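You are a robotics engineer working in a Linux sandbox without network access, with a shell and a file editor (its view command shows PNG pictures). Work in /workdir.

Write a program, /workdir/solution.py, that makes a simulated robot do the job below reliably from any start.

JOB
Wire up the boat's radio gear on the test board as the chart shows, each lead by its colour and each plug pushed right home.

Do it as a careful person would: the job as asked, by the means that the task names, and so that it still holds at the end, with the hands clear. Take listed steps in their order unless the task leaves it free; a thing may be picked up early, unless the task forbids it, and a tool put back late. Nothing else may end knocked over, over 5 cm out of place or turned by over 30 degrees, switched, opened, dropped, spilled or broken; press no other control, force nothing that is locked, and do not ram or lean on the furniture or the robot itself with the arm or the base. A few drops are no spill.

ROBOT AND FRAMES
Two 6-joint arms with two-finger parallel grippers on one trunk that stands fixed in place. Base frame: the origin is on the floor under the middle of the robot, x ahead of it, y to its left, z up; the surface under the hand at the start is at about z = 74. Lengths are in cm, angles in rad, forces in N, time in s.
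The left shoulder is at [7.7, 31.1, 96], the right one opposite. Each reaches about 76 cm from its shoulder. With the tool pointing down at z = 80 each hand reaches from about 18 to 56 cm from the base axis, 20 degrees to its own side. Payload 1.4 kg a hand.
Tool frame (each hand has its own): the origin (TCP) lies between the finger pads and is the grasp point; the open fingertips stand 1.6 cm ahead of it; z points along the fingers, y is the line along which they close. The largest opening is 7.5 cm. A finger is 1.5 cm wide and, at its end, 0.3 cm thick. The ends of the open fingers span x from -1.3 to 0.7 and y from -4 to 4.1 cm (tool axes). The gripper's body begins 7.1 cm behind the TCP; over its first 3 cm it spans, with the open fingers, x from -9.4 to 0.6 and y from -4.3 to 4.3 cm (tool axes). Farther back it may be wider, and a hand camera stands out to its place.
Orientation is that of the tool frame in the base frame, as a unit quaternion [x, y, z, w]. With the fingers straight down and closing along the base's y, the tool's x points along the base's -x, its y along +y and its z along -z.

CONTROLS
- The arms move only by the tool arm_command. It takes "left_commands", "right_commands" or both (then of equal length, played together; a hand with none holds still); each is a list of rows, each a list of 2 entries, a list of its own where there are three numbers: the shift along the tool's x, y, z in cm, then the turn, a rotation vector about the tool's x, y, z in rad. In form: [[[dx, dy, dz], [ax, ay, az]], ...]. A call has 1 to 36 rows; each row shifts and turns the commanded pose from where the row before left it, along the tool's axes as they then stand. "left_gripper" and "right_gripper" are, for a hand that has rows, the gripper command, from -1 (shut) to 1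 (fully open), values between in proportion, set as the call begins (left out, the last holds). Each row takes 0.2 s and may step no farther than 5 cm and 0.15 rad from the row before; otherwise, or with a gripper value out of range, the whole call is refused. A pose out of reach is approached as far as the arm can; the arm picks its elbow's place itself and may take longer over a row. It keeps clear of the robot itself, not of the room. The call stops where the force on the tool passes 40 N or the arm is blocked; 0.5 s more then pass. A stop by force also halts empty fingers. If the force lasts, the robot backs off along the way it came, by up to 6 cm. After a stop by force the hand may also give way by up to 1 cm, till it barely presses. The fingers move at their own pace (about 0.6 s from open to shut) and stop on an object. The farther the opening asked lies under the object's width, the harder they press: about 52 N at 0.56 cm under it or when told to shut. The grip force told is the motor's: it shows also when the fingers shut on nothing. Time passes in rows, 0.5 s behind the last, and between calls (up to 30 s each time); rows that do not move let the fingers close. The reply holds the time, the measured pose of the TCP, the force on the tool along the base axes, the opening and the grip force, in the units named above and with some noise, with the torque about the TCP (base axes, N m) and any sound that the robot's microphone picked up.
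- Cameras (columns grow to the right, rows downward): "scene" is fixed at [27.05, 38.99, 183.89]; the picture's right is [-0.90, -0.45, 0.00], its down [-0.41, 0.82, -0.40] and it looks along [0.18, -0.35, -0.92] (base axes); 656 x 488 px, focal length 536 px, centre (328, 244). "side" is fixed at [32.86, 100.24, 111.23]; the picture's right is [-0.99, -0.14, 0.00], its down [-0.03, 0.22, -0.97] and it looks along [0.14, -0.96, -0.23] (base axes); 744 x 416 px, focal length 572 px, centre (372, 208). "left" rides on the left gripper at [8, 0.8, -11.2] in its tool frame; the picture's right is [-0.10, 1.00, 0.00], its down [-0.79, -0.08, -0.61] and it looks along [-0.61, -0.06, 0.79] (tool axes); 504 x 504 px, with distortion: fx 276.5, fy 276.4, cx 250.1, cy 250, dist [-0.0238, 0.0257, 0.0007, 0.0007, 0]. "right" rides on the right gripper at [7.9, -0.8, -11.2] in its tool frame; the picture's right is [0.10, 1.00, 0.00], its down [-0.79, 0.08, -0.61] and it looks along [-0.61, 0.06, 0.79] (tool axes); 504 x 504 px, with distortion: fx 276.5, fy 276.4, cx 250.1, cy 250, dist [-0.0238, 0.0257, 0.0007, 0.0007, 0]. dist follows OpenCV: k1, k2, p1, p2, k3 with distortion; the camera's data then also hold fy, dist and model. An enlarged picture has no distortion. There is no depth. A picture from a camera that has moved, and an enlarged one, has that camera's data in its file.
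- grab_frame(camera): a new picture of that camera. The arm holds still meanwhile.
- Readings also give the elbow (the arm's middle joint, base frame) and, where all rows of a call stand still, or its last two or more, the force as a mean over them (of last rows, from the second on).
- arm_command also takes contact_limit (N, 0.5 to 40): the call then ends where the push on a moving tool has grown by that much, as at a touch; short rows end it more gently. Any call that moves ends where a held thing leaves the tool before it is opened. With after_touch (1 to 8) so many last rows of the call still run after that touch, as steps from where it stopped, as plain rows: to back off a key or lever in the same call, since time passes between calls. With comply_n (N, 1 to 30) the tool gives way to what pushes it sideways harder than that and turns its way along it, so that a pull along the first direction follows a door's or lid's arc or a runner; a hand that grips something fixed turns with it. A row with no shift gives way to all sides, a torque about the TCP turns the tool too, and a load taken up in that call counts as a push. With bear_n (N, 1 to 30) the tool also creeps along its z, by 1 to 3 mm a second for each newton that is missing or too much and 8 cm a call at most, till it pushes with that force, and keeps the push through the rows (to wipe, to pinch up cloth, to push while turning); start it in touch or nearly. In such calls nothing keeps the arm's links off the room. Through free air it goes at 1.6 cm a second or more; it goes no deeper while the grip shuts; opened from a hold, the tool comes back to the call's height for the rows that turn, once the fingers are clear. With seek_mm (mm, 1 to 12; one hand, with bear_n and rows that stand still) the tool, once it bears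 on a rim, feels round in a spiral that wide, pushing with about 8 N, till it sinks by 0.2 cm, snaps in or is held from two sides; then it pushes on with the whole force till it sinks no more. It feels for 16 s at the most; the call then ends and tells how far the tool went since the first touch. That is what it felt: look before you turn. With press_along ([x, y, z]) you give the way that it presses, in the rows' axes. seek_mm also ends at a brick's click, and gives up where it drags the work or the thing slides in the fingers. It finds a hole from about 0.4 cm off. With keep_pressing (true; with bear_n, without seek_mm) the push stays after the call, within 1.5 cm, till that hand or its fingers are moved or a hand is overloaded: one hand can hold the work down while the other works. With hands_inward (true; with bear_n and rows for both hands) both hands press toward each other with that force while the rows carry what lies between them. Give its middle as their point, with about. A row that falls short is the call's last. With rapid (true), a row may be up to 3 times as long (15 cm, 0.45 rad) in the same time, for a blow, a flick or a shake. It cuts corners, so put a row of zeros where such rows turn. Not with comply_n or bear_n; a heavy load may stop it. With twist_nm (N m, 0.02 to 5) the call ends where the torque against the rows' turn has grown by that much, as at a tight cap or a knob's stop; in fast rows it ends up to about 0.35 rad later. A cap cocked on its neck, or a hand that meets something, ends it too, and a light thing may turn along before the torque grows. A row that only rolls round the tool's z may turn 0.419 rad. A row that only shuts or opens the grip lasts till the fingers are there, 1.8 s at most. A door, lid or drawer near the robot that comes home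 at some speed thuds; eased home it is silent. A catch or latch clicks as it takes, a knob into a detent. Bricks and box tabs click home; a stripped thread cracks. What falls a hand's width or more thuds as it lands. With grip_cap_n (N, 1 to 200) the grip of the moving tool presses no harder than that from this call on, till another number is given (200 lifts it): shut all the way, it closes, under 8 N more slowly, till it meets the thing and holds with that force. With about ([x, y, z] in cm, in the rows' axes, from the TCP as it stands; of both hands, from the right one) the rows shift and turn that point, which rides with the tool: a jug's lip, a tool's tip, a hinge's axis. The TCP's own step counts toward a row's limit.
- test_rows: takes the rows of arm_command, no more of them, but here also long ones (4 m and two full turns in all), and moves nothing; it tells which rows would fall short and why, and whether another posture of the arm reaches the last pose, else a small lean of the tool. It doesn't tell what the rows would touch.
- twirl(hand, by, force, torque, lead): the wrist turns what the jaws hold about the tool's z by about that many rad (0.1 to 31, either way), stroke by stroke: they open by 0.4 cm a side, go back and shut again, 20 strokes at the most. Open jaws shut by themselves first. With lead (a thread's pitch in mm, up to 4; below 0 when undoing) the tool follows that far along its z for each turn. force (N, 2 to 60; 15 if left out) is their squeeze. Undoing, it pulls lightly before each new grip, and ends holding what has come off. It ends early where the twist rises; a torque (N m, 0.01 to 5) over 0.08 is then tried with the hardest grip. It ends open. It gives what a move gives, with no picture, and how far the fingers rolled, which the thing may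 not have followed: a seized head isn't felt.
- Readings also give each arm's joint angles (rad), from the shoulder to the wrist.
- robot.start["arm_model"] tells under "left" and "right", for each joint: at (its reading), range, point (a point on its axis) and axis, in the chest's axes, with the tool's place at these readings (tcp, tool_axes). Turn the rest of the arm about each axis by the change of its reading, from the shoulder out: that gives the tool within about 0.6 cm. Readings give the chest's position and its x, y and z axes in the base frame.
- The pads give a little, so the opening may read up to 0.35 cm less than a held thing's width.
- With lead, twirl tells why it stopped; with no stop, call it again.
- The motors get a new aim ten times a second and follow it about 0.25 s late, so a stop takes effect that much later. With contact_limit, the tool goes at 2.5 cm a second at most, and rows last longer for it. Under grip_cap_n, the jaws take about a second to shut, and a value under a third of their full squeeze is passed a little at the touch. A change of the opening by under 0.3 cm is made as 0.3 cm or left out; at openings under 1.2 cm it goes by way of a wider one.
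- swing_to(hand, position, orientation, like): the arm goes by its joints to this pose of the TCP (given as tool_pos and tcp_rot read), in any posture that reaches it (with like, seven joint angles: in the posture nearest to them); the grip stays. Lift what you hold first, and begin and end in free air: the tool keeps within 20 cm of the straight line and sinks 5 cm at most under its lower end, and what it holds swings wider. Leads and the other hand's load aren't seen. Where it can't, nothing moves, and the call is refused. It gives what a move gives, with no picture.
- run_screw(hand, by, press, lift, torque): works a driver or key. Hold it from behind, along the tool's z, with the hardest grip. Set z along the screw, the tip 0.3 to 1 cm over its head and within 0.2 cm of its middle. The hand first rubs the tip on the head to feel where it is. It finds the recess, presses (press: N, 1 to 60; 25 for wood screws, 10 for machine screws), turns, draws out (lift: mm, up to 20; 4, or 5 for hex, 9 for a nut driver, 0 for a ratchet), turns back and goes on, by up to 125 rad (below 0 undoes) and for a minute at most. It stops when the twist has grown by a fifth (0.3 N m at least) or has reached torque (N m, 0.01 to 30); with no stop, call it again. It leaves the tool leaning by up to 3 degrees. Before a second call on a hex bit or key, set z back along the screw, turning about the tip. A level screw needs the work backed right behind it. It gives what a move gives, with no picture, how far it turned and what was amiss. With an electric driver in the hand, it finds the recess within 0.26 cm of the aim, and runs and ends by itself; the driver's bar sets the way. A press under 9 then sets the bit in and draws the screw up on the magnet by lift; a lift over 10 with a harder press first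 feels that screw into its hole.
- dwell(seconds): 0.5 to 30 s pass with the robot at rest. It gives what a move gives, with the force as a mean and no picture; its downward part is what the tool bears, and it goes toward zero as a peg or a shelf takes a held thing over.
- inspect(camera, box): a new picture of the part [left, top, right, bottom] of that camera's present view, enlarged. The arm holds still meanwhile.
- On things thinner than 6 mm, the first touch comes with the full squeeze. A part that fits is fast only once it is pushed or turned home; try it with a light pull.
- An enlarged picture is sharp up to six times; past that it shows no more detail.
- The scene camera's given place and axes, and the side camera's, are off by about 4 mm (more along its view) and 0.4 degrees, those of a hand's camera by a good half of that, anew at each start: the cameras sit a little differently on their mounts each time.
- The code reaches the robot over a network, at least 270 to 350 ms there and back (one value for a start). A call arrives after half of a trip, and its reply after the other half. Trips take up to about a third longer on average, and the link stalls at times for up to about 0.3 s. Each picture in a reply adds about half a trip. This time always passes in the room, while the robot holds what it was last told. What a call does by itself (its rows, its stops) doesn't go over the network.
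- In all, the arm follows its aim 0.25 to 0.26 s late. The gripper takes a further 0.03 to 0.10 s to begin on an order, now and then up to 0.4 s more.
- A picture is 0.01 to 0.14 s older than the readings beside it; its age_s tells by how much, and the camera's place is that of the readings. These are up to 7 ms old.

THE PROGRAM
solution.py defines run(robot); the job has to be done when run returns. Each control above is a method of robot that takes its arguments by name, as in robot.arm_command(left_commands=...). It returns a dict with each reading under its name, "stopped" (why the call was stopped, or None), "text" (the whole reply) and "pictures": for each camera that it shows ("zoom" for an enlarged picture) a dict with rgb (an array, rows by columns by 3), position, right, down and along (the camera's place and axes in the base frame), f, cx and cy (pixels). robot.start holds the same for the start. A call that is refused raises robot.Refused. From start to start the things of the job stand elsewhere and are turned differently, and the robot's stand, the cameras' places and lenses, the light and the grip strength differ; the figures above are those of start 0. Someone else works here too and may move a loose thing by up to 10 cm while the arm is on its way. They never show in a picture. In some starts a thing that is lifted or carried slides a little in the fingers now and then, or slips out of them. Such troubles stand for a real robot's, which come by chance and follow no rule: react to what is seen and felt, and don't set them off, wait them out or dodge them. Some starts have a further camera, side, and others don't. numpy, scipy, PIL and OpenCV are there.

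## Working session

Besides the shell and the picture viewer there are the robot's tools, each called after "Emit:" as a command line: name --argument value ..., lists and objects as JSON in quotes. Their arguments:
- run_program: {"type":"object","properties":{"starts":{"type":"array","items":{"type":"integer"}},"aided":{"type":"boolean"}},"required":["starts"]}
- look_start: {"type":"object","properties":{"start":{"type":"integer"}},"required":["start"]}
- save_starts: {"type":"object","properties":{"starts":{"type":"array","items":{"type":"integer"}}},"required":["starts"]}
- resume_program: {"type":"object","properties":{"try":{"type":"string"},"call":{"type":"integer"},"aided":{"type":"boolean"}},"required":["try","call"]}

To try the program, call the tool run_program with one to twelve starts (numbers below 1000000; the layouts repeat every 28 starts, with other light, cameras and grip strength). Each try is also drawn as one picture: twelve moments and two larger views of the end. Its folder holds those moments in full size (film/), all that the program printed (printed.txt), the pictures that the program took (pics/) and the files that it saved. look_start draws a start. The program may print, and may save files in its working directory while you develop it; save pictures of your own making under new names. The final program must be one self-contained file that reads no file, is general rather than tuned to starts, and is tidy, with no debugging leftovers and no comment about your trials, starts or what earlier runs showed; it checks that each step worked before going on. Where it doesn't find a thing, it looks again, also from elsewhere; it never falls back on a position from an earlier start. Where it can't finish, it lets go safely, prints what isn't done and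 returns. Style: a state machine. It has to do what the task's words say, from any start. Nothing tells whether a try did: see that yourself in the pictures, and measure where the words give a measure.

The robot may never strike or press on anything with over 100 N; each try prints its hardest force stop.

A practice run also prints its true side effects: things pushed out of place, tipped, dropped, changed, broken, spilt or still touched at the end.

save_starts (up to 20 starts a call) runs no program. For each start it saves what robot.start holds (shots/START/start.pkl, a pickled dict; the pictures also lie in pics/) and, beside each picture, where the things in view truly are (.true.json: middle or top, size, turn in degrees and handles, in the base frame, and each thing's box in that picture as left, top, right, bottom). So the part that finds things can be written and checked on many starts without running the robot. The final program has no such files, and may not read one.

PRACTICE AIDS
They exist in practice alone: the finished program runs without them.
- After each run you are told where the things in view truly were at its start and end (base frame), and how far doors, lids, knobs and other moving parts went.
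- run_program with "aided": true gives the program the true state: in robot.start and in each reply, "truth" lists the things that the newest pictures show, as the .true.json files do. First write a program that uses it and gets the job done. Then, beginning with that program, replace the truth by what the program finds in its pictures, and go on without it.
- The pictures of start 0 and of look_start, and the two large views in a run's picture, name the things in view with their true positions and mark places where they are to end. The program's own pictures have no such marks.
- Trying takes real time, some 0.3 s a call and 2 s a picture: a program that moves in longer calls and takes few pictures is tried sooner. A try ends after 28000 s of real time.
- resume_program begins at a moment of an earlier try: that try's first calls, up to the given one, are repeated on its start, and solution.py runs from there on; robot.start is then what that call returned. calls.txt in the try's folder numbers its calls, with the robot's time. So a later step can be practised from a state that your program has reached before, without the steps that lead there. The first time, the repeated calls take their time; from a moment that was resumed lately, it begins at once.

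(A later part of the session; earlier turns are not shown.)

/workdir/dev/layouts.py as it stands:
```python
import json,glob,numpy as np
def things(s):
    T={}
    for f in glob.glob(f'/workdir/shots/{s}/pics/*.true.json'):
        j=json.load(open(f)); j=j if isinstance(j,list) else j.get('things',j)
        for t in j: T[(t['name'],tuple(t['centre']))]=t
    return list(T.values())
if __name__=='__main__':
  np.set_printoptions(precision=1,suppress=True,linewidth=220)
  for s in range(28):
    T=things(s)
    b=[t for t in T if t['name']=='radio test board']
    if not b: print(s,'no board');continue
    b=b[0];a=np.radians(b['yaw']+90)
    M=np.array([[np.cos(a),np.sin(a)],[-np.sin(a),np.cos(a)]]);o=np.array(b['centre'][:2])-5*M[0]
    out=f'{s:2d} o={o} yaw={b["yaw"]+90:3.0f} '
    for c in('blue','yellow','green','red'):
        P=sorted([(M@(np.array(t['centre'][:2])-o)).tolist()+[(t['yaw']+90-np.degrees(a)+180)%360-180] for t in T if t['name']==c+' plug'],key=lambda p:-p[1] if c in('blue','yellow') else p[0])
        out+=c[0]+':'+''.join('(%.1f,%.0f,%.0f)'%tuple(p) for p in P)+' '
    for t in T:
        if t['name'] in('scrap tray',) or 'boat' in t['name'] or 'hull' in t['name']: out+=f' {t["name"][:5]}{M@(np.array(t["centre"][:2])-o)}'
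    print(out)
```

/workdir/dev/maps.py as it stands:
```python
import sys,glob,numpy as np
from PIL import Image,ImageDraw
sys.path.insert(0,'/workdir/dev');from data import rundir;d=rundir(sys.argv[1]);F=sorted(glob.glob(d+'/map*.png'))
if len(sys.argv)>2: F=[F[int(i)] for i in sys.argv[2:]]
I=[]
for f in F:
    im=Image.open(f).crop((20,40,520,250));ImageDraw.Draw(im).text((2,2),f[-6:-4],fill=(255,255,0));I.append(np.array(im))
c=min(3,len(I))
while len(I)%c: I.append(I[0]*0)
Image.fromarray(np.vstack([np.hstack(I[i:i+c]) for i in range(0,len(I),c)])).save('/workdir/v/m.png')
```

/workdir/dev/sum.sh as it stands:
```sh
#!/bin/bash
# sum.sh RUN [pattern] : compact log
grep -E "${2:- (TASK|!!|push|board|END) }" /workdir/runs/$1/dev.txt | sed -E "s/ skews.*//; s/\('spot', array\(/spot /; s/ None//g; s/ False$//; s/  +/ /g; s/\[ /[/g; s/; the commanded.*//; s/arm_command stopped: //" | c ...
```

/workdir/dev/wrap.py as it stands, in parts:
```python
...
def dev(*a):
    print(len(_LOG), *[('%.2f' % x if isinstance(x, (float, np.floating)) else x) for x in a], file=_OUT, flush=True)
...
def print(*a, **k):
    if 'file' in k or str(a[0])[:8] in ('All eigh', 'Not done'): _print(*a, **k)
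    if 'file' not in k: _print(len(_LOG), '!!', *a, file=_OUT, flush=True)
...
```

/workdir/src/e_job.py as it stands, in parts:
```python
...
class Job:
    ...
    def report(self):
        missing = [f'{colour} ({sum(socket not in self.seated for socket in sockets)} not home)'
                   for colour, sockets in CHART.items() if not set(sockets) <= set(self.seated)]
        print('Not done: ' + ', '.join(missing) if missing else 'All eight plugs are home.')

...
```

View /workdir/v/m.png

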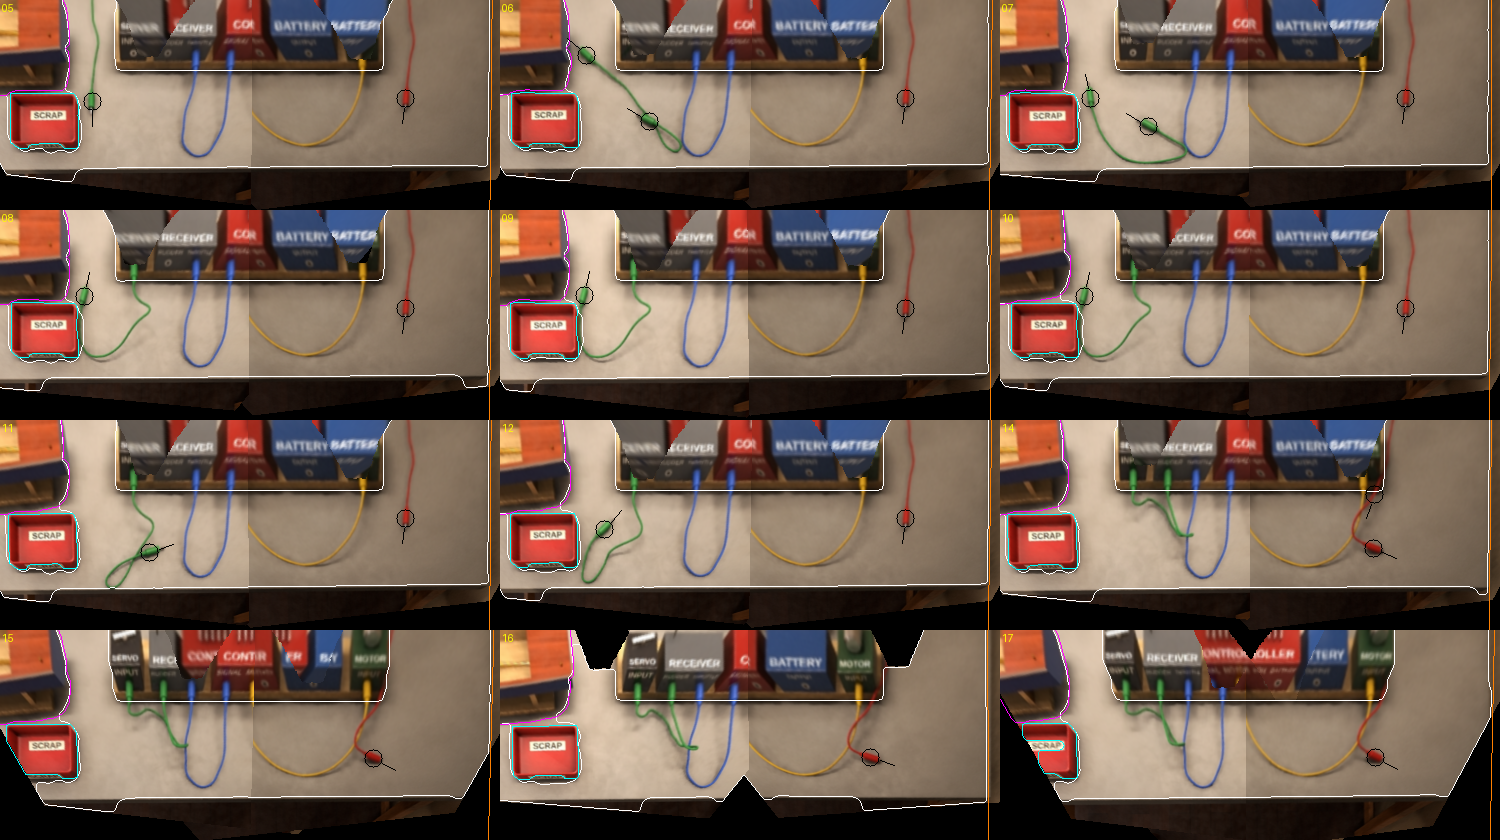

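```bash
cd /workdir && sed -n '/^28 TASK/,/^86 TASK/p' runs/038_start22/dev.txt | grep -v -E 'tow|view|wall|seated\?|refit' | cut -c1-200 | head -70; grep ' board ' runs/038_start22/dev.txt | cut -c1-40 | tr '\n' ';'
```

```text
28 TASK blue [-10.8  16.4] 96.00 right [35.  0.  0.] False 3.20 cost 1.02 socket 5.80 None () None
28 == take real 44 t 45.90
33 camera shift [ 0.27 -0.07 -0.4 ]
33 hover 0.83 [1.2  0.96 0.5 ] [ 3.62 -0.61]
34 above [-0.14 -0.06  0.17]
35 down [ 0.08  0.22 -0.05] [-0.9, 0.1, 4.4]
36 shut [ 0.14  0.26 -0.04] 1.08
38 hold [-0.3   0.02  0.04] [ 0.65 -0.57] 0.71 1.08
38 == carry real 55 t 64.40
39 == sight_board real 61 t 70.00
40 gate 0.66 [-0.25 -0.3  -0.58] [-0.9   0.68  0.85]
41 hold [-0.29  0.14  0.08] [0.37 0.03] 0.71 1.08
41 == steady_board real 67 t 70.00
44 holder [-0.29 -0.18  0.13] [ 1.8  23.5   7.05]
44 == approach real 73 t 79.00
45 first [-3.19 -0.71  0.42]
46 hold [-0.29  0.13  0.07] [ 0.23 -0.01] 0.81 1.08
46 ring [ 0.1  -0.36 -0.08] 0.89
46 == line_up real 77 t 81.90
48 hold [-0.32  0.16  0.06] [ 0.22 -0.12] 0.71 1.08
48 ring [ 0.1  -0.25 -0.18] 0.15
48 run [-0.44  0.17  0.2 ]
49 run [-0.43  0.48  0.27]
50 run [-0.56  0.2  -0.01]
51 run [-0.58  0.15  0.08]
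52 run [-0.81 -0.15 -0.22]
53 run [-0.73  0.02 -0.09]
53 == push_home real 101 t 102.70
55 push 15 [-0.26  0.04 -1.41]  [-0.39  0.06  0.08]
55 == approach real 115 t 112.20
56 first [-3.86 -0.92 -2.29]
57 hold [-0.34  0.12  0.07] [-0.1  -0.08] 0.79 1.08
57 ring [ 0.14 -0.36  0.05] 0.74
57 == line_up real 119 t 115.10
58 run [-0.32  0.43  0.89]
59 run [-0.34  0.26  0.8 ]
60 run [-0.36  0.42  0.85]
62 hold [-0.33  0.12  0.05] [-0.01 -0.18] 0.71 1.08
62 ring [ 0.13 -0.24  0.16] 0.38
62 run [-0.48 -0.14  0.13]
63 run [-0.58 -0.    0.11]
63 == push_home real 139 t 133.40
65 push 15 [ 0.72  0.18 -0.22]  [-1.43  0.31 -1.56]
66 push 18 [ 1.8   0.13 -0.39]  [-1.11  0.27 -1.23]
67 push 21 [ 1.99 -0.25  0.96]  [-1.06  0.29 -1.36]
68 push 24 [2.36 0.41 1.35]  [-0.91  0.29 -1.41]
68 !! push_home: the board gives way
68 == recover real 188 t 165.60
70 TASK blue [-6.28  5.52] 1.00 right [35.  0.  0.] False 3.20 cost 0 socket None ('spot', array([-10.2, -10.6]), -72) () None
70 == lay_down real 193 t 170.90
79 laid [-0.35 -0.25  0.24] 1.08 [0.3, 0.6, 1.0]
81 == look_over real 214 t 190.00
86 board [ 58.1  -10.64] -22.62 skews [ 0.56  0.17  0.45 -0.44  2.82 -0.21] [-0.07 -0.04  0.07 -1.18  0.7   4.61]
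86 plugs b(-12.4,-14.8,-78|1.26) b(-6.2,-22.2,-30|1.25) y(-22.2,-7.4,120|1.29) y(-4.0,-44.0,-66|1.29) g(-22.4,17.0,-156|1.22) r(-3.6,-32.0,-156|1.24) seated []
86 == choose real 222 t 195.10
86 TASK blue [-12.4 -14.8] -78.00 left [42.  7.  0.] False 3.20 cost 0.63 socket 12.00 None () None
5 board [52.26 -9.99] -10.30 skews [ 0.3;28 board [51.3  -9.76] -8.09 skews [ 0.6;68 !! push_home: the board gives way;86 board [ 58.1  -10.64] -22.62 skews [ ;123 board [ 57.43 -10.26] -21.52 skews [;161 board [ 57.23 -10.11] -21.12 skews [;198 board [57.29 -9.89] -20.25 skews [ 0;232 board [57.14 -9.75] -20.07 skews [ 0;265 board [57.13 -9.62] -20.16 skews [ 0;284 board [57.14 -9.68] -20.68 skews [ 0;303 board [57.17 -9.73] -20.88 skews [ 0;334 board [57.35 -9.81] -20.88 skews [ 0;367 board [56.85 -9.6 ] -20.05 skews [ 0;415 board [57.4  -9.92] -20.96 skews [ 0;448 board [57.12 -9.69] -20.48 skews [ 0;524 board [ 58.25 -10.28] -23.11 skews [;549 board [ 58.05 -10.05] -22.80 skews [;574 board [57.93 -9.97] -22.66 skews [ 0;599 board [ 58.29 -10.11] -23.38 skews [;618 board [ 58.24 -10.08] -23.24 skews [;636 board [ 58.21 -10.12] -23.22 skews [;654 board [ 58.25 -10.13] -23.29 skews [;
```

```bash
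cd /workdir && python - <<'E'
import sys;sys.path.insert(0,'dev')
from layouts import things
for s in range(28):
    for t in things(s):
        if 'hull' in t['name']: print(s,t['centre'],t['size'],t['yaw']);break
E
cat dev/pushes.py | head -30; python dev/pushes.py '038*' | tail -30
```

```text
1 [52.0, 55.0, 79.0] [38.0, 12.0, 10.0] -90.0
3 [52.0, 55.0, 79.0] [38.0, 12.0, 10.0] -90.0
7 [47.0, 50.0, 79.0] [38.0, 12.0, 10.0] -90.0
9 [47.0, 50.0, 79.0] [38.0, 12.0, 10.0] -90.0
10 [47.0, 50.0, 79.0] [38.0, 12.0, 10.0] -90.0
13 [52.0, 60.0, 79.0] [38.0, 12.0, 10.0] -90.0
14 [52.0, 40.0, 79.0] [38.0, 12.0, 10.0] -90.0
22 [52.0, 45.0, 79.0] [38.0, 12.0, 10.0] -90.0
24 [52.0, 55.0, 79.0] [38.0, 12.0, 10.0] -90.0
import sys,re,glob
for d in sorted(sum([glob.glob('/workdir/runs/'+p) for p in sys.argv[1:]],[])):
    hold=None;out='';task=None
    def nums(l): return [float(x) for x in re.findall(r'-?\d+\.?\d*',l)]
    for l in open(d+'/dev.txt'):
        w=l.split()
        if len(w)<2: continue
        if w[1]=='TASK':
            if out: print(d[-10:-7]+d[d.rfind('start')+5:],out)
            out='';task=l
        if w[1]=='hold' and nums(l)[6]>=.35: hold=nums(l)[1:]
        if w[1]=='holder': n=nums(l);t=task.split();out='%s %s%s %s hz%.1f '%(w[0],t[2][0],re.search(r'socket (\S+)',task)[1],re.search('left|right',task)[0][0],n[3]);new=True
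        if w[1]=='first': new=True
        if w[1]=='ring': ring=nums(l)[1:]
        if w[1]=='push':
            n=nums(l)
            if new: out+='| x%.1f r%.0f ring%.1f q%.1f '%(hold[0],hold[4],ring[2],ring[3]);new=False
            out+='%d:%.1f,%.1f%s '%(n[1],n[2],n[4],'S' if 'snap' in l else '')
    if out: print(d[-10:-7]+d[d.rfind('start')+5:],out)
38_27 134 y0.80 r hz1.0 | x0.2 r-0 ring-0.0 q0.4 15:0.8,0.1S 
38_27 167 y-22.65 r hz0.3 | x-0.2 r1 ring-0.3 q0.5 15:0.7,0.1S 
38_27 232 g23.20 l hz0.5 | x-0.3 r2 ring-0.1 q0.4 15:1.1,0.1S 
38_27 265 g17.00 l hz0.3 | x0.1 r1 ring-0.2 q0.2 15:1.0,0.1S 
38_27 333 r-4.20 r hz0.1 | x-0.3 r2 ring-0.2 q0.2 15:-0.1,-0.8 | x-0.3 r2 ring-0.1 q0.2 15:0.8,0.0S 
38_27 431 r-13.05 r hz1.2 | x-0.2 r1 ring0.1 q0.3 15:0.7,0.1S 
38_44 45 b12.00 l hz0.4 | x-0.3 r-5 ring-0.1 q0.5 15:0.9,0.1S 
38_44 78 b5.80 l hz-0.1 | x-0.5 r2 ring-0.2 q0.4 15:1.0,0.2S 
38_44 113 y0.80 r hz-0.1 | x-0.4 r2 ring-0.1 q0.4 15:0.6,0.2S 
38_44 145 y-22.65 r hz0.8 | x-0.5 r-2 ring-0.3 q0.3 15:-0.3,-0.4 | x-0.5 r-2 ring0.1 q0.4 15:0.5,-0.1S 
38_44 345 r-4.20 r hz0.5 | x-0.0 r-0 ring-0.1 q0.5 15:0.7,0.1S 
38_44 394 r-13.05 r hz0.6 | x-0.1 r1 ring-0.1 q0.3 15:0.7,0.1S 
38_44 465 g23.20 l hz0.0 | x-0.4 r-2 ring-0.3 q0.1 15:1.1,0.2S 
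38_49 45 b5.80 r hz-0.2 | x-0.6 r0 ring-0.4 q0.1 15:-0.3,-1.5 | x-0.7 r-0 ring-0.3 q0.1 15:1.0,0.1S 
38_49 91 b12.00 l hz-0.6 | x0.2 r2 ring-0.4 q0.2 15:1.3,0.0S 
38_49 126 y0.80 r hz-0.5 | x-0.3 r0 ring-0.3 q0.3 15:0.7,0.3S 
38_49 166 y-22.65 r hz0.3 | x-0.2 r-1 ring-0.4 q0.3 15:0.4,0.2S 
38_49 236 g23.20 l hz-0.1 | x0.0 r1 ring-0.2 q0.3 15:1.2,0.1S 
38_49 290 g17.00 l hz-0.3 | x0.5 r-2 ring-0.1 q0.2 15:1.3,0.1 18:1.6,0.0S 
38_49 387 r-4.20 l hz0.8 | x0.2 r2 ring-0.2 q0.4 15:0.1,0.1 | x0.1 r3 ring-0.0 q0.2 15:-0.0,0.0 | x0.1 r3 ring-0.2 q0.2 15:0.1,-0.0 | x0.2 r2 ring-0.1 q0.2 15:-0.1,0.2 | x0.2 r2 ring-0.2 q0.4 15:0.1,0.1 
38_49 479 r-4.20 r hz-0.3 | x-0.5 r-4 ring-0.1 q0.5 15:0.8,0.1S 
38_49 510 r-13.05 r hz0.6 | x-0.3 r-2 ring-0.0 q0.2 15:0.6,0.1S 
38_81 44 b5.80 r hz-0.1 | x-0.3 r3 ring0.1 q0.5 15:1.1,0.2S 
38_81 79 b12.00 l hz-0.0 | x0.4 r2 ring-0.1 q0.4 15:1.2,0.2S 
38_81 111 y0.80 r hz0.6 | x0.4 r3 ring-0.0 q0.3 15:0.9,0.1S 
38_81 145 y-22.65 r hz0.5 | x-0.2 r0 ring-0.3 q0.4 15:0.7,0.1S 
38_81 238 g23.20 l hz0.9 | x-0.3 r1 ring-0.3 q0.2 15:1.1,0.1S 
38_81 272 g17.00 l hz0.9 | x0.1 r-2 ring-0.1 q0.2 15:1.2,0.1S 
38_81 368 r-4.20 r hz0.1 | x-0.3 r2 ring-0.0 q0.4 15:0.7,0.1S 
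38_81 400 r-13.05 r hz0.1 | x-0.0 r3 ring-0.2 q0.3 15:0.8,0.1S 
```

```bash
cd /workdir && for s in 24 44; do echo "## $s"; W=135 dev/sum.sh 038_start$s ' (TASK|!!|END|STOPPED) ' | tail -n +6; done; python - <<'E'
import glob,re,numpy as np
R=[]
for d in sorted(glob.glob('/workdir/runs/03[38]*')):
    for l in open(d+'/dev.txt'):
        w=l.split()
        if len(w)>2 and w[1]=='holder': n=[float(x) for x in re.findall(r'-?\d+\.?\d*',l)];h=n[1:]
        if len(w)>2 and w[1]=='push':
            n=[float(x) for x in re.findall(r'-?\d+\.?\d*',l)];R.append(n[-3:]+h[:3]+[h[4]])
            if n[-1]-h[2]<-0.7 or n[-3]<-1.1: print(d[-11:],l.strip(),h)
R=np.array(R);np.set_printoptions(precision=2,suppress=True);print(len(R));print(np.percentile(R,[1,10,50,90,99],axis=0))
E
```

```text
## 24
174 TASK yellow [-4.2 -27.4] 12.00 right [35. 0. 0.] False 3.20 cost 0.55 socket 0.80 ()
187 !! take: the plug sits badly in the fingers
188 TASK yellow [-5.68 -27.6 ] 6.00 right [35. 0. 0.] False 3.20 cost 0 socket spot [-8.8, -12. ]), 12) ()
202 TASK yellow [-8.6 -11. ] 0.00 right [35. 0. 0.] False 3.20 cost 0.23 socket 0.80 ()
235 TASK green [-6.6 35. ] 168.00 left [20. 7. 12.] True 3.20 cost 5.00 socket spot [-7.4, 21.6]), 60) [[-3.0, 30.0, 26.0], [-21.0, 30.
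267 TASK green [-6. 22.8] 30.00 left [20. 0. 0.] False 3.20 cost 6.23 socket spot [-7.4, 17.4]), 60) [[-8.0, 29.0, 28.0]]
294 TASK green [-6.6 16. ] 24.00 left [35. 0. 0.] False 3.20 cost 0.07 socket 23.20 ()
327 TASK red [-9.4 -24.6] 174.00 right [20. 0. 0.] True 2.40 cost 5.64 socket spot [-11.6, -24.6]), -72) [[-3.0, -31.0, 26.0], [-21.0, 
363 TASK red [-13. -40.] -72.00 right [42. 0. -12.] False 3.20 cost 4.50 socket -13.05 ()
397 TASK red [-13.16 -22.84] 2.00 right [15. 0. 0.] False 3.20 cost 7.49 socket spot [-11.34, -29.12]), -36) () 8.25
422 TASK red [-2.2 -28.8] 12.00 right [35. 0. 0.] False 3.20 cost 0.17 socket -4.20 ()
474 TASK green [-15.88 24.35] -148.00 left [15. 0. 0.] True 2.40 cost 17.02 socket spot [-8.42, 17.51]), -96) [[-1.0, 23.0, 15.0]] 21.2
500 TASK green [-16.36 17.75] 174.00 left [15. 0. 0.] True 3.20 cost 16.80 socket spot [-6.84, 23.65]), -108) [[-1.0, 23.0, 17.0]] 19.2
526 TASK green [-16.26 20.17] -174.00 left [15. 0. 0.] True 2.40 cost 19.76 socket spot [-7.99, 14.61]), -108) [[-1.0, 23.0, 16.0]] 20.
557 !! Not done: green (1 not home)
557 END real 1644
## 44
171 TASK green [-10.2 26. ] -174.00 left [20. 0. 0.] True 3.20 cost 5.05 socket spot [-14.4, 23. ]), 72) [[-3.0, 31.0, 26.0], [-23.0, 3
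206 TASK green [-17. 21.6] 114.00 left [10. 0. -12.] False 3.20 cost 6.21 socket spot [-11.6, 23. ]), 60) [[-10.0, 31.0, 28.0]]
238 TASK green [-11.4 22.2] 120.00 left [10. 0. -12.] False 3.20 cost 7.82 socket spot [-11.6, 21.6]), 48) [[-9.0, 31.0, 28.0]]
267 TASK green [2.2 30.2] -54.00 left [35. 14. 24.] False 3.20 cost 8.28 socket 23.20 ()
279 !! take: the plug does not show between the fingers
280 TASK green [1.45 30.4 ] -29.00 left [35. 14. 0.] False 3.20 cost 0 socket spot [-7.4, -13.4]), -84) ()
283 !! lay_down: the lead is caught
284 TASK green [0.31 26.21] -33.00 left [35. 14. 0.] False 3.20 cost 0 socket spot [2.57, 30.35]), -29) ()
285 !! lay_down: the lead is caught
286 TASK green [-0.06 22.04] -40.00 left [35. 14. 0.] False 3.20 cost 0 socket spot [-0.06, 22.04]), -40) ()
290 STOPPED arm_command stopped in row 10 (left hand): the force on the tool passed its limit at 42 N (the readings are from after the 
290 !! lay_down: stopped in row 10 (left hand): the force on the tool passed its limit at 42 N (the readings are from after the stop)
297 TASK red [-7.6 -31. ] -168.00 right [20. 0. 0.] True 3.20 cost 4.92 socket spot [-6. , -38.6]), 120) [[-3.0, -30.0, 26.0], [-21.0, 
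329 TASK red [0. -29.6] 0.00 right [35. 7. 0.] False 3.20 cost 0.81 socket -4.20 ()
354 STOPPED arm_command stopped in row 14 (left hand): the arm was blocked (hand on something outside)
364 TASK red [-7.8 -28.6] 6.00 right [35. 0. 0.] False 3.20 cost 0.22 socket -13.05 ()
371 STOPPED arm_command stopped in row 6 (right hand): the force on the tool passed its limit at 40 N (the readings are from after the 
371 !! take: stopped in row 6 (right hand): the force on the tool passed its limit at 40 N (the readings are from after the stop)
378 TASK red [-7.6 -28.6] 6.00 right [35. 0. 0.] False 3.20 cost 2.21 socket -13.05 ()
411 TASK green [-11.2 19.4] 126.00 left [20. 0. 0.] True 3.20 cost 10.96 socket spot [-15.8, 18.8]), 72) [[-3.0, 31.0, 26.0], [-23.0, 3
449 TASK green [-8.4 33.4] 0.00 left [35. 7. -24.] False 3.20 cost 8.75 socket 23.20 ()
481 TASK green [-11.85 16.92] -49.00 left [15. 0. 0.] False 3.20 cost 7.77 socket spot [-14.14, 22.68]), -36) () 8.25
502 TASK green [-14.8 17.8] 174.00 left [20. 0. 0.] True 3.20 cost 5.79 socket spot [-15.8, 18.8]), 72) ()
530 TASK green [-16.8 17.6] 126.00 right [35. -7. 0.] False 3.20 cost 7.50 socket spot [-14.4, 18.8]), 48) ()
558 TASK green [-15.46 16.07] -77.00 left [15. 0. 0.] False 3.20 cost 12.74 socket spot [-11.9 , 25.19]), -60) () 11.25
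567 !! take: the fingers have not got it alone (opening 1.13 cm)
574 TASK green [-8.81 16.68] -73.00 left [15. 0. 0.] False 3.20 cost 13.85 socket spot [-14.14, 22.68]), -36) () 8.25
600 !! Not done: green (1 not home)
600 END real 1733
033_start10 54 push 15 [ 0.36 -0.04  0.1 ]  [-0.92 -0.24 -0.56] [0.54, -0.34, 0.88, 1.8, 23.5, 7.05]
033_start10 55 push 18 [ 1.22 -0.01  0.13] snap [-0.47 -0.03 -0.44] [0.54, -0.34, 0.88, 1.8, 23.5, 7.05]
033_start10 444 push 15 [1.03 0.   0.12] snap [-0.54 -0.39 -0.71] [0.17, 0.37, 0.43, 1.8, 2.47, 7.0]
033_start12 129 push 15 [ 0.96 -0.01  0.07] snap [-0.54 -0.49 -1.5 ] [-0.03, 0.08, -0.48, 1.8, -4.4, 7.0]
033_start12 162 push 15 [ 0.74 -0.07 -0.01] snap [-0.17  0.08 -0.86] [0.5, -0.15, 0.53, 1.8, 17.2, 6.6]
033_start12 279 push 15 [-0.18  0.1  -1.36]  [-1.22 -0.97 -1.6 ] [-0.02, 0.19, -0.43, 1.8, 2.47, 7.0]
033_start12 289 push 15 [2.75 0.24 0.8 ] snap [-3.15 -2.58 -2.6 ] [-0.02, 0.19, -0.43, 1.8, 2.47, 7.0]
033_start12 321 push 15 [0.84 0.02 0.24] snap [-0.85 -0.68 -1.46] [0.26, 0.32, 0.42, 1.8, -0.97, 7.0]
033_start12 415 push 15 [ 1.06 -0.14  0.03] snap [-0.09 -0.03 -0.08] [0.16, -0.28, 0.66, 1.8, 5.9, 7.0]
033_start13 146 push 15 [ 1.1  -0.02  0.11] snap [-0.33 -0.29 -0.89] [0.26, 0.21, 0.64, 1.8, -10.3, 6.8]
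033_start13 232 push 15 [0.65 0.03 0.23] snap [-0.21  0.19 -0.15] [0.75, -0.41, 1.8, 1.8, -4.4, 7.0]
033_start13 294 push 15 [0.58 0.01 0.13] snap [-0.64 -0.54 -0.95] [0.49, 0.21, 0.7, 1.8, -15.85, 6.8]
033_start13 398 push 15 [1.15 0.01 0.15] snap [-0.68 -0.79 -0.79] [0.44, 0.0, 0.76, 1.8, -4.4, 7.0]
033_start15 157 push 15 [ 1.08 -0.05  0.16] snap [-0.94 -0.67 -1.23] [0.17, 0.13, -0.17, 1.8, -10.3, 6.8]
033_start15 513 push 15 [0.91 0.01 0.18] snap [-0.74 -0.61 -0.7 ] [0.14, 0.17, 0.33, 1.8, -4.4, 7.0]
038_start17 363 push 15 [1.13 0.01 0.09] snap [-0.19 -0.22 -0.62] [0.45, 0.39, 0.91, 1.8, -0.97, 7.0]
038_start17 496 push 15 [ 0.64 -0.03  0.12] snap [ 0.16 -0.01  0.08] [0.37, -0.26, 0.93, 1.8, 5.9, 7.0]
038_start18 446 push 15 [ 1.5  -0.06  0.11] snap [-0.16 -0.08 -0.51] [0.26, 0.38, 0.74, 1.8, -4.4, 7.0]
038_start19 55 push 15 [ 1.11 -0.05  0.17] snap [-0.1  -0.07 -0.21] [0.32, 0.39, 0.91, 1.8, -4.4, 7.0]
038_start22 65 push 15 [ 0.72  0.18 -0.22]  [-1.43  0.31 -1.56] [-0.29, -0.18, 0.13, 1.8, 23.5, 7.05]
038_start22 66 push 18 [ 1.8   0.13 -0.39]  [-1.11  0.27 -1.23] [-0.29, -0.18, 0.13, 1.8, 23.5, 7.05]
038_start22 67 push 21 [ 1.99 -0.25  0.96]  [-1.06  0.29 -1.36] [-0.29, -0.18, 0.13, 1.8, 23.5, 7.05]
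038_start22 68 push 24 [2.36 0.41 1.35]  [-0.91  0.29 -1.41] [-0.29, -0.18, 0.13, 1.8, 23.5, 7.05]
038_start24 54 push 15 [ 1.03 -0.08  0.05] snap [-0.51 -0.25 -0.65] [0.47, 0.33, 1.14, 1.8, -4.4, 7.0]
038_start24 137 push 15 [ 1.39  0.03 -0.06] snap [ 0.13  0.08 -0.26] [0.27, -0.25, 0.48, 1.8, -0.97, 7.0]
038_start24 318 push 15 [1.38 0.02 0.04] snap [-0.94 -0.51 -1.28] [-0.13, 0.18, -0.37, 1.8, 2.47, 7.0]
038_start27 142 push 15 [0.75 0.05 0.08] snap [-0.28 -0.26  0.23] [0.02, -0.11, 1.01, 1.8, 17.2, 6.6]
038_start27 239 push 15 [ 1.1  -0.02  0.12] snap [-0.15 -0.04 -0.25] [0.15, 0.33, 0.54, 1.8, 2.47, 7.0]
038_start27 438 push 15 [ 0.74 -0.09  0.09] snap [ 0.24 -0.05  0.22] [0.53, -0.34, 1.17, 1.8, 5.9, 7.0]
038_start81 246 push 15 [ 1.14 -0.06  0.09] snap [ 0.   -0.05 -0.16] [0.35, 0.41, 0.88, 1.8, 2.47, 7.0]
038_start81 279 push 15 [ 1.24 -0.12  0.11] snap [-0.15 -0.23 -0.24] [0.44, 0.32, 0.92, 1.8, -0.97, 7.0]
224
[[ -1.19  -0.77  -1.55  -0.43  -0.49  -0.65 -23.03]
 [ -0.41  -0.31  -0.76  -0.29  -0.26  -0.57 -10.3 ]
 [ -0.05  -0.04  -0.21   0.05  -0.01   0.01   2.47]
 [  0.52   0.24   0.54   0.37   0.25   0.83  23.5 ]
 [  0.72   0.63   1.24   0.59   0.46   1.42  23.5 ]]
```

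```bash
cd /workdir && python dev/maps.py 038_start24 7 8 9 10 14 15 16 17 19 && cp v/m.png v/m1.png && python dev/maps.py 038_start44 5 6 7 8 9 13 14 15 16 17 18 20
```

```text
(no output)
```

View /workdir/v/m1.png

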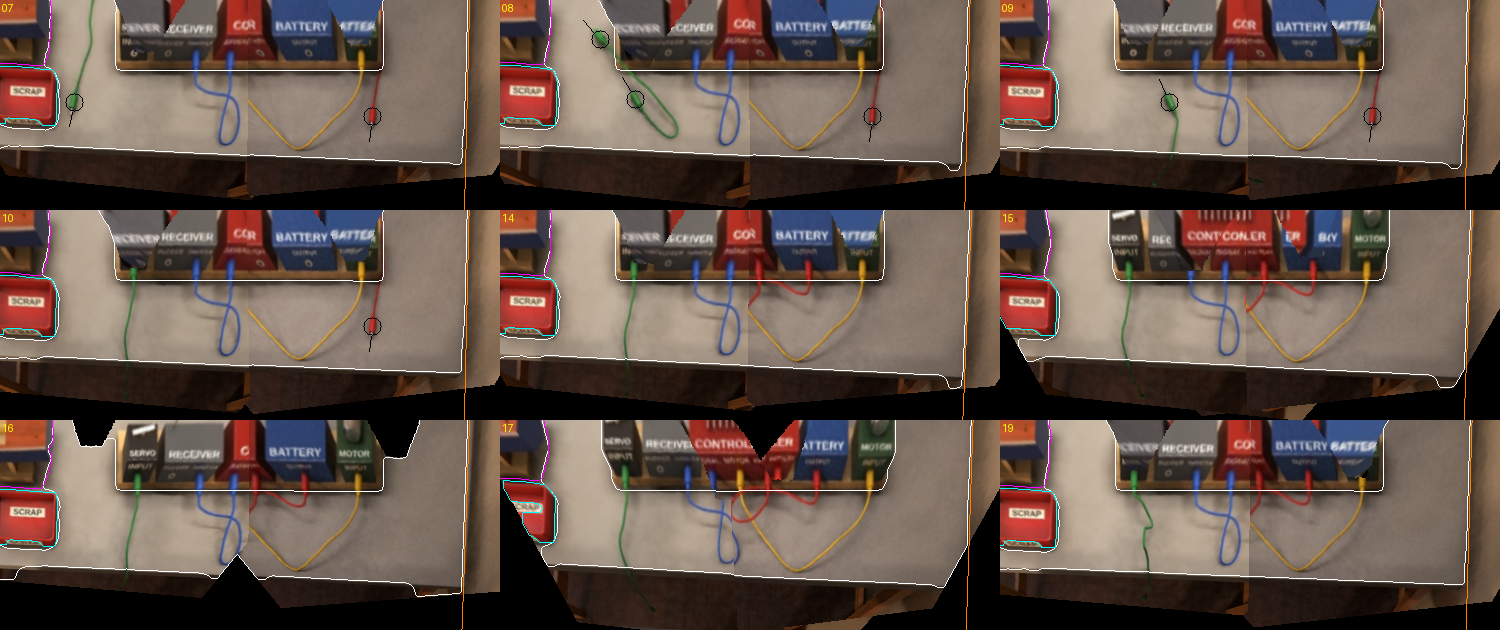

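View /workdir/v/m.png

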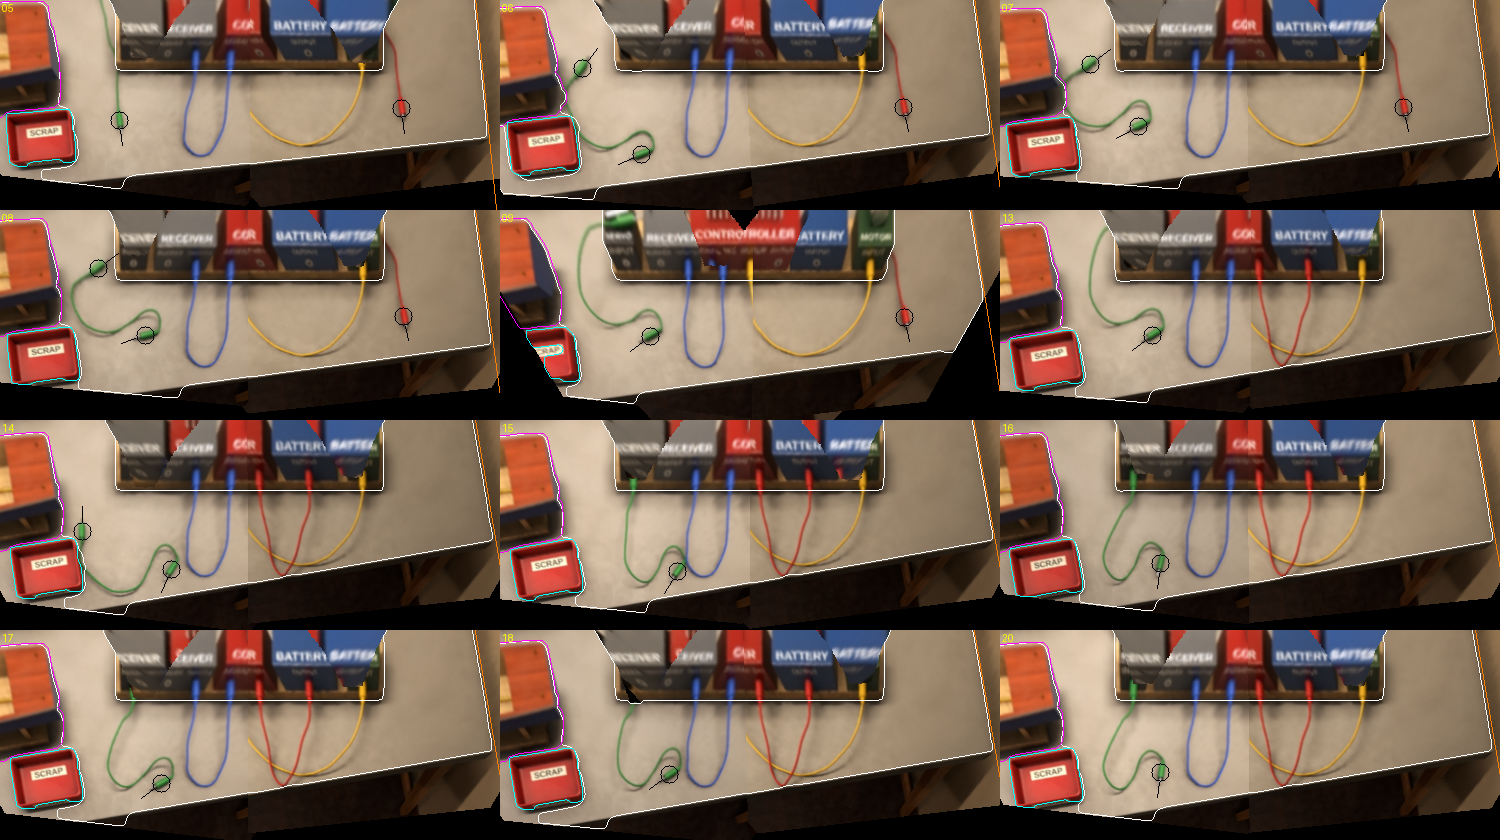

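```bash
cd /workdir && cat > dev/seq.py <<'E'
"""python dev/seq.py 'GLOB'... : one line per try: tasks as colour+kind (P plug, L lay, D draw, C cord pinch, r recover-lay), ! setback, * seated"""
import sys,re,glob
for d in sorted(sum([glob.glob('/workdir/runs/'+p) for p in sys.argv[1:]],[])):
    out=''
    for l in open(d+'/dev.txt'):
        w=l.split()
        if len(w)<2: continue
        if w[1]=='TASK':
            k='P' if 'socket None' not in l else 'r' if 'cost 0 ' in l else 'C' if not l.strip().endswith('None') else 'D' if '[[' in l else 'L'
            out+=' '+w[2][0]+k
        if w[1]=='push': out+='*' if 'snap' in l else '.'
        if w[1]=='!!': out+=(' OK' if 'All eight' in l else ' FAIL' if 'Not done' in l else '!')
        if w[1]=='STOPPED': out+='S'
    print(d[d.rfind('/')+1:].replace('_start','-'),out)
E
python dev/seq.py '033*' '038*'
```

```text
033-10  yL bPS.* bP* yP* yP* gL gP! gr gP! gr gP! gr rL rPS! rPS! rL gP! gr gL gP! gr gP* gP* rPS!S!S! rPS! FAIL
033-11  yL bP..* bP* yP* yP* gL gP* gP* rL rP* rP* OK
033-12  yL bP...* bP* yP* yP* gL gL gP.* gP* rL rP* rP* OK
033-13  yLS! yr yLS! yr yLS! yr bP! br bP* bP* yP! yP* yC yP* gL gP.* gP* rL rP* rP.* OK
033-15  yLS! yr yLS! yr yLS! yr bP.* bP* yP! yr yP* yP* gL! gL! gC gL rL rP.* rP* gP* gP* OK
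033-16  yL bP* bP* yP* yP* gLS! gr! grS! gr! gL gL gL rL rL rP* rPS...* gC gL gL gL gL gL gL FAIL
033-7  yL bP* bP* yP* yP* gL gP.* gC! gP..* rL rP* rP* OK
033-9  yL bP* bL yL bL bL bL yP* yP.S* gL gP.* gP* rL rP* rP* bP* OK
038-0  yL bP.* bP.* yL yP* yC yC! yC yP* gD gP* rD gP* rP* rP* OK
038-17  yL bP* bP* yP* yP* gD gDS gD gP* gCS gP! gr gP* rD rP* rC! rC rP* OK
038-18  yL bP! br bP* bP!S! bP* yP.....! yr yP.* yP* gD gP.* gP* rD rP* rP* OK
038-19  yL bP* bP* yP* yP* gD gD gP* gPS! gPS! gL gC rD gP* rD rC rD FAIL
038-20  yL bP.* bL bP.* yP* yP* gD gP* gP* rD rP* rC rC rP.* OK
038-22  yL bP.....! br bP* bP* yP* yP* gD gP! gP! gD rD rP.* rP* gP.......! gr gP! gr gP! gr gP! gr gP! gP! gP! FAIL
038-24  yL bP* bP.* yP* yC yP! yr yP* gD gD gP* rD rP* rC rP* gC gC gC FAIL
038-26  yL bPS.* bL bP! br bP.....S..........S.! br bP* yP* yP* gD gP* gC gP* rD rP* rP.* OK
038-27  yL bP* bP..* yP* yP* gD gP* gP* rD rP.* rP! rP! rL rP* OK
038-44  yL bP* bP* yP* yP.* gD gD gD gP! gr! gr! grS! rD rPS* rPS! rP* gD gP* gC gL gL gC! gC FAIL
038-49  yL bP.* bP* yP* yP* gD gP* gC gP.* rD rD rPS.S.S.S.S.! rr rP* rP* OK
038-81  yL bP* bP* yP* yP* gDS! gD gP* gP* rD rP! rr rP* rP* OK
```

```bash
cd /workdir && python dev/pushes.py '038*' | grep -E '\|.*\|.*\|' | cut -c1-420; grep -h STOPPED runs/038*/dev.txt | cut -c1-130 | sed 's/arm_command stopped//' ; grep -H -E '!! (take|approach|line_up|sight|carry|steady)' runs/038*/dev.txt | sed 's/runs.038_start//; s/.dev.txt//' | cut -c1-100
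```

```text
38_18 188 y0.80 r hz-0.2 | x-0.1 r4 ring-0.2 q0.5 15:-0.1,-1.6 | x-0.1 r4 ring-0.1 q0.4 15:-0.0,-0.0 | x-0.1 r3 ring0.0 q0.2 15:-0.1,-0.6 | x-0.1 r3 ring-0.0 q0.3 15:-0.1,-0.6 | x-0.1 r4 ring-0.2 q0.6 15:-0.1,-0.3 
38_22 465 g23.20 l hz0.4 | x0.2 r-10 ring-0.1 q0.2 15:-0.3,-1.2 | x0.4 r5 ring-0.0 q0.2 15:0.1,-1.4 | x0.4 r5 ring-0.1 q0.1 15:0.6,-1.3 18:1.1,0.6 21:1.3,0.8 24:1.3,1.0 27:1.9,1.9 
38_26 133 b12.00 l hz-0.6 | x-0.8 r2 ring-0.2 q0.3 15:0.3,0.1 | x-0.8 r2 ring-0.1 q0.1 15:0.4,0.1 18:0.4,0.1 21:0.5,0.1 24:1.1,0.1 27:2.0,0.2 | x-0.8 r2 ring0.3 q0.3 15:0.8,-0.2 18:0.8,-0.3 21:0.7,-0.5 24:0.7,-0.5 27:0.9,-0.4 | x-0.8 r2 ring0.5 q0.1 15:0.9,0.4 18:0.9,0.2 21:1.0,0.3 24:1.0,0.3 27:1.3,1.1 
38_27 80 b12.00 l hz-0.0 | x-0.5 r-0 ring-0.1 q0.3 15:-0.4,-1.0 | x-0.5 r4 ring-0.0 q0.3 15:-0.5,-1.0 | x-0.5 r6 ring-0.2 q0.4 15:0.9,0.2S 
38_49 387 r-4.20 l hz0.8 | x0.2 r2 ring-0.2 q0.4 15:0.1,0.1 | x0.1 r3 ring-0.0 q0.2 15:-0.0,0.0 | x0.1 r3 ring-0.2 q0.2 15:0.1,-0.0 | x0.2 r2 ring-0.1 q0.2 15:-0.1,0.2 | x0.2 r2 ring-0.2 q0.4 15:0.1,0.1 
205 STOPPED  in row 1 (left hand): the force on the tool passed its limit at 40 N (the readings are from after 
299 STOPPED  in row 1 (left hand): the force on the tool passed its limit at 40 N (the readings are from after 
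131 STOPPED  in row 7 (left hand): the held thing left the tool; the commanded pose is now the measured one
263 STOPPED  in row 6 (left hand): the force on the tool passed its limit at 40 N (the readings are from after 
276 STOPPED  in row 6 (left hand): the force on the tool passed its limit at 46 N (the readings are from after 
54 STOPPED  in row 16 (left hand): the force on the tool passed its limit at 40 N (the readings are from after 
156 STOPPED  in row 17 (left hand): the force on the tool passed its limit at 40 N (the readings are from after
194 STOPPED  in row 21 (left hand): the arm was blocked; the commanded pose is now the measured one
290 STOPPED  in row 10 (left hand): the force on the tool passed its limit at 42 N (the readings are from after
354 STOPPED  in row 14 (left hand): the arm was blocked (hand on something outside); the commanded pose is now 
371 STOPPED  in row 6 (right hand): the force on the tool passed its limit at 40 N (the readings are from after
396 STOPPED  in row 8 (right hand): the arm was blocked (hand on something outside); the commanded pose is now 
409 STOPPED  in row 8 (right hand): the arm was blocked (hand on something outside); the commanded pose is now 
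421 STOPPED  in row 8 (right hand): the arm was blocked (hand on something outside); the commanded pose is now 
432 STOPPED  in row 8 (right hand): the arm was blocked (hand on something outside); the commanded pose is now 
445 STOPPED  in row 8 (right hand): the arm was blocked (hand on something outside); the commanded pose is now 
180 STOPPED  in row 3 (left hand): the held thing left the tool; the commanded pose is now the measured one
0:208 !! take: the fingers have not got it alone (opening 0.46 cm)
17:325 !! take: the plug does not show between the fingers
17:446 !! take: the fingers have not got it alone (opening 0.55 cm)
18:62 !! line_up: the pin does not come to rest before its socket
18:130 !! take: the fingers have not got it alone (opening 0.84 cm)
19:263 !! take: arm_command stopped: stopped in row 6 (left hand): the force on the tool passed its 
19:276 !! take: arm_command stopped: stopped in row 6 (left hand): the force on the tool passed its 
22:277 !! take: the fingers have not got it alone (opening 0.0 cm)
22:296 !! take: the fingers have not got it alone (opening 0.0 cm)
22:508 !! approach: the socket does not show
22:536 !! take: the plug does not show between the fingers
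22:561 !! take: the plug does not show between the fingers
22:586 !! take: the plug sits badly in the fingers
22:611 !! take: the fingers have not got it alone (opening 0.0 cm)
22:629 !! take: the fingers have not got it alone (opening 0.0 cm)
22:647 !! take: the fingers have not got it alone (opening 0.0 cm)
24:187 !! take: the plug sits badly in the fingers
26:103 !! sight_board: the plug sits badly in the fingers
26:197 !! approach: the plug sits badly in the fingers
27:371 !! take: the hand does not get to the plug
27:387 !! take: the hand does not get to the plug
44:279 !! take: the plug does not show between the fingers
44:371 !! take: arm_command stopped: stopped in row 6 (right hand): the force on the tool passed its
44:567 !! take: the fingers have not got it alone (opening 1.13 cm)
81:335 !! sight_board: the plug sits badly in the fingers
```

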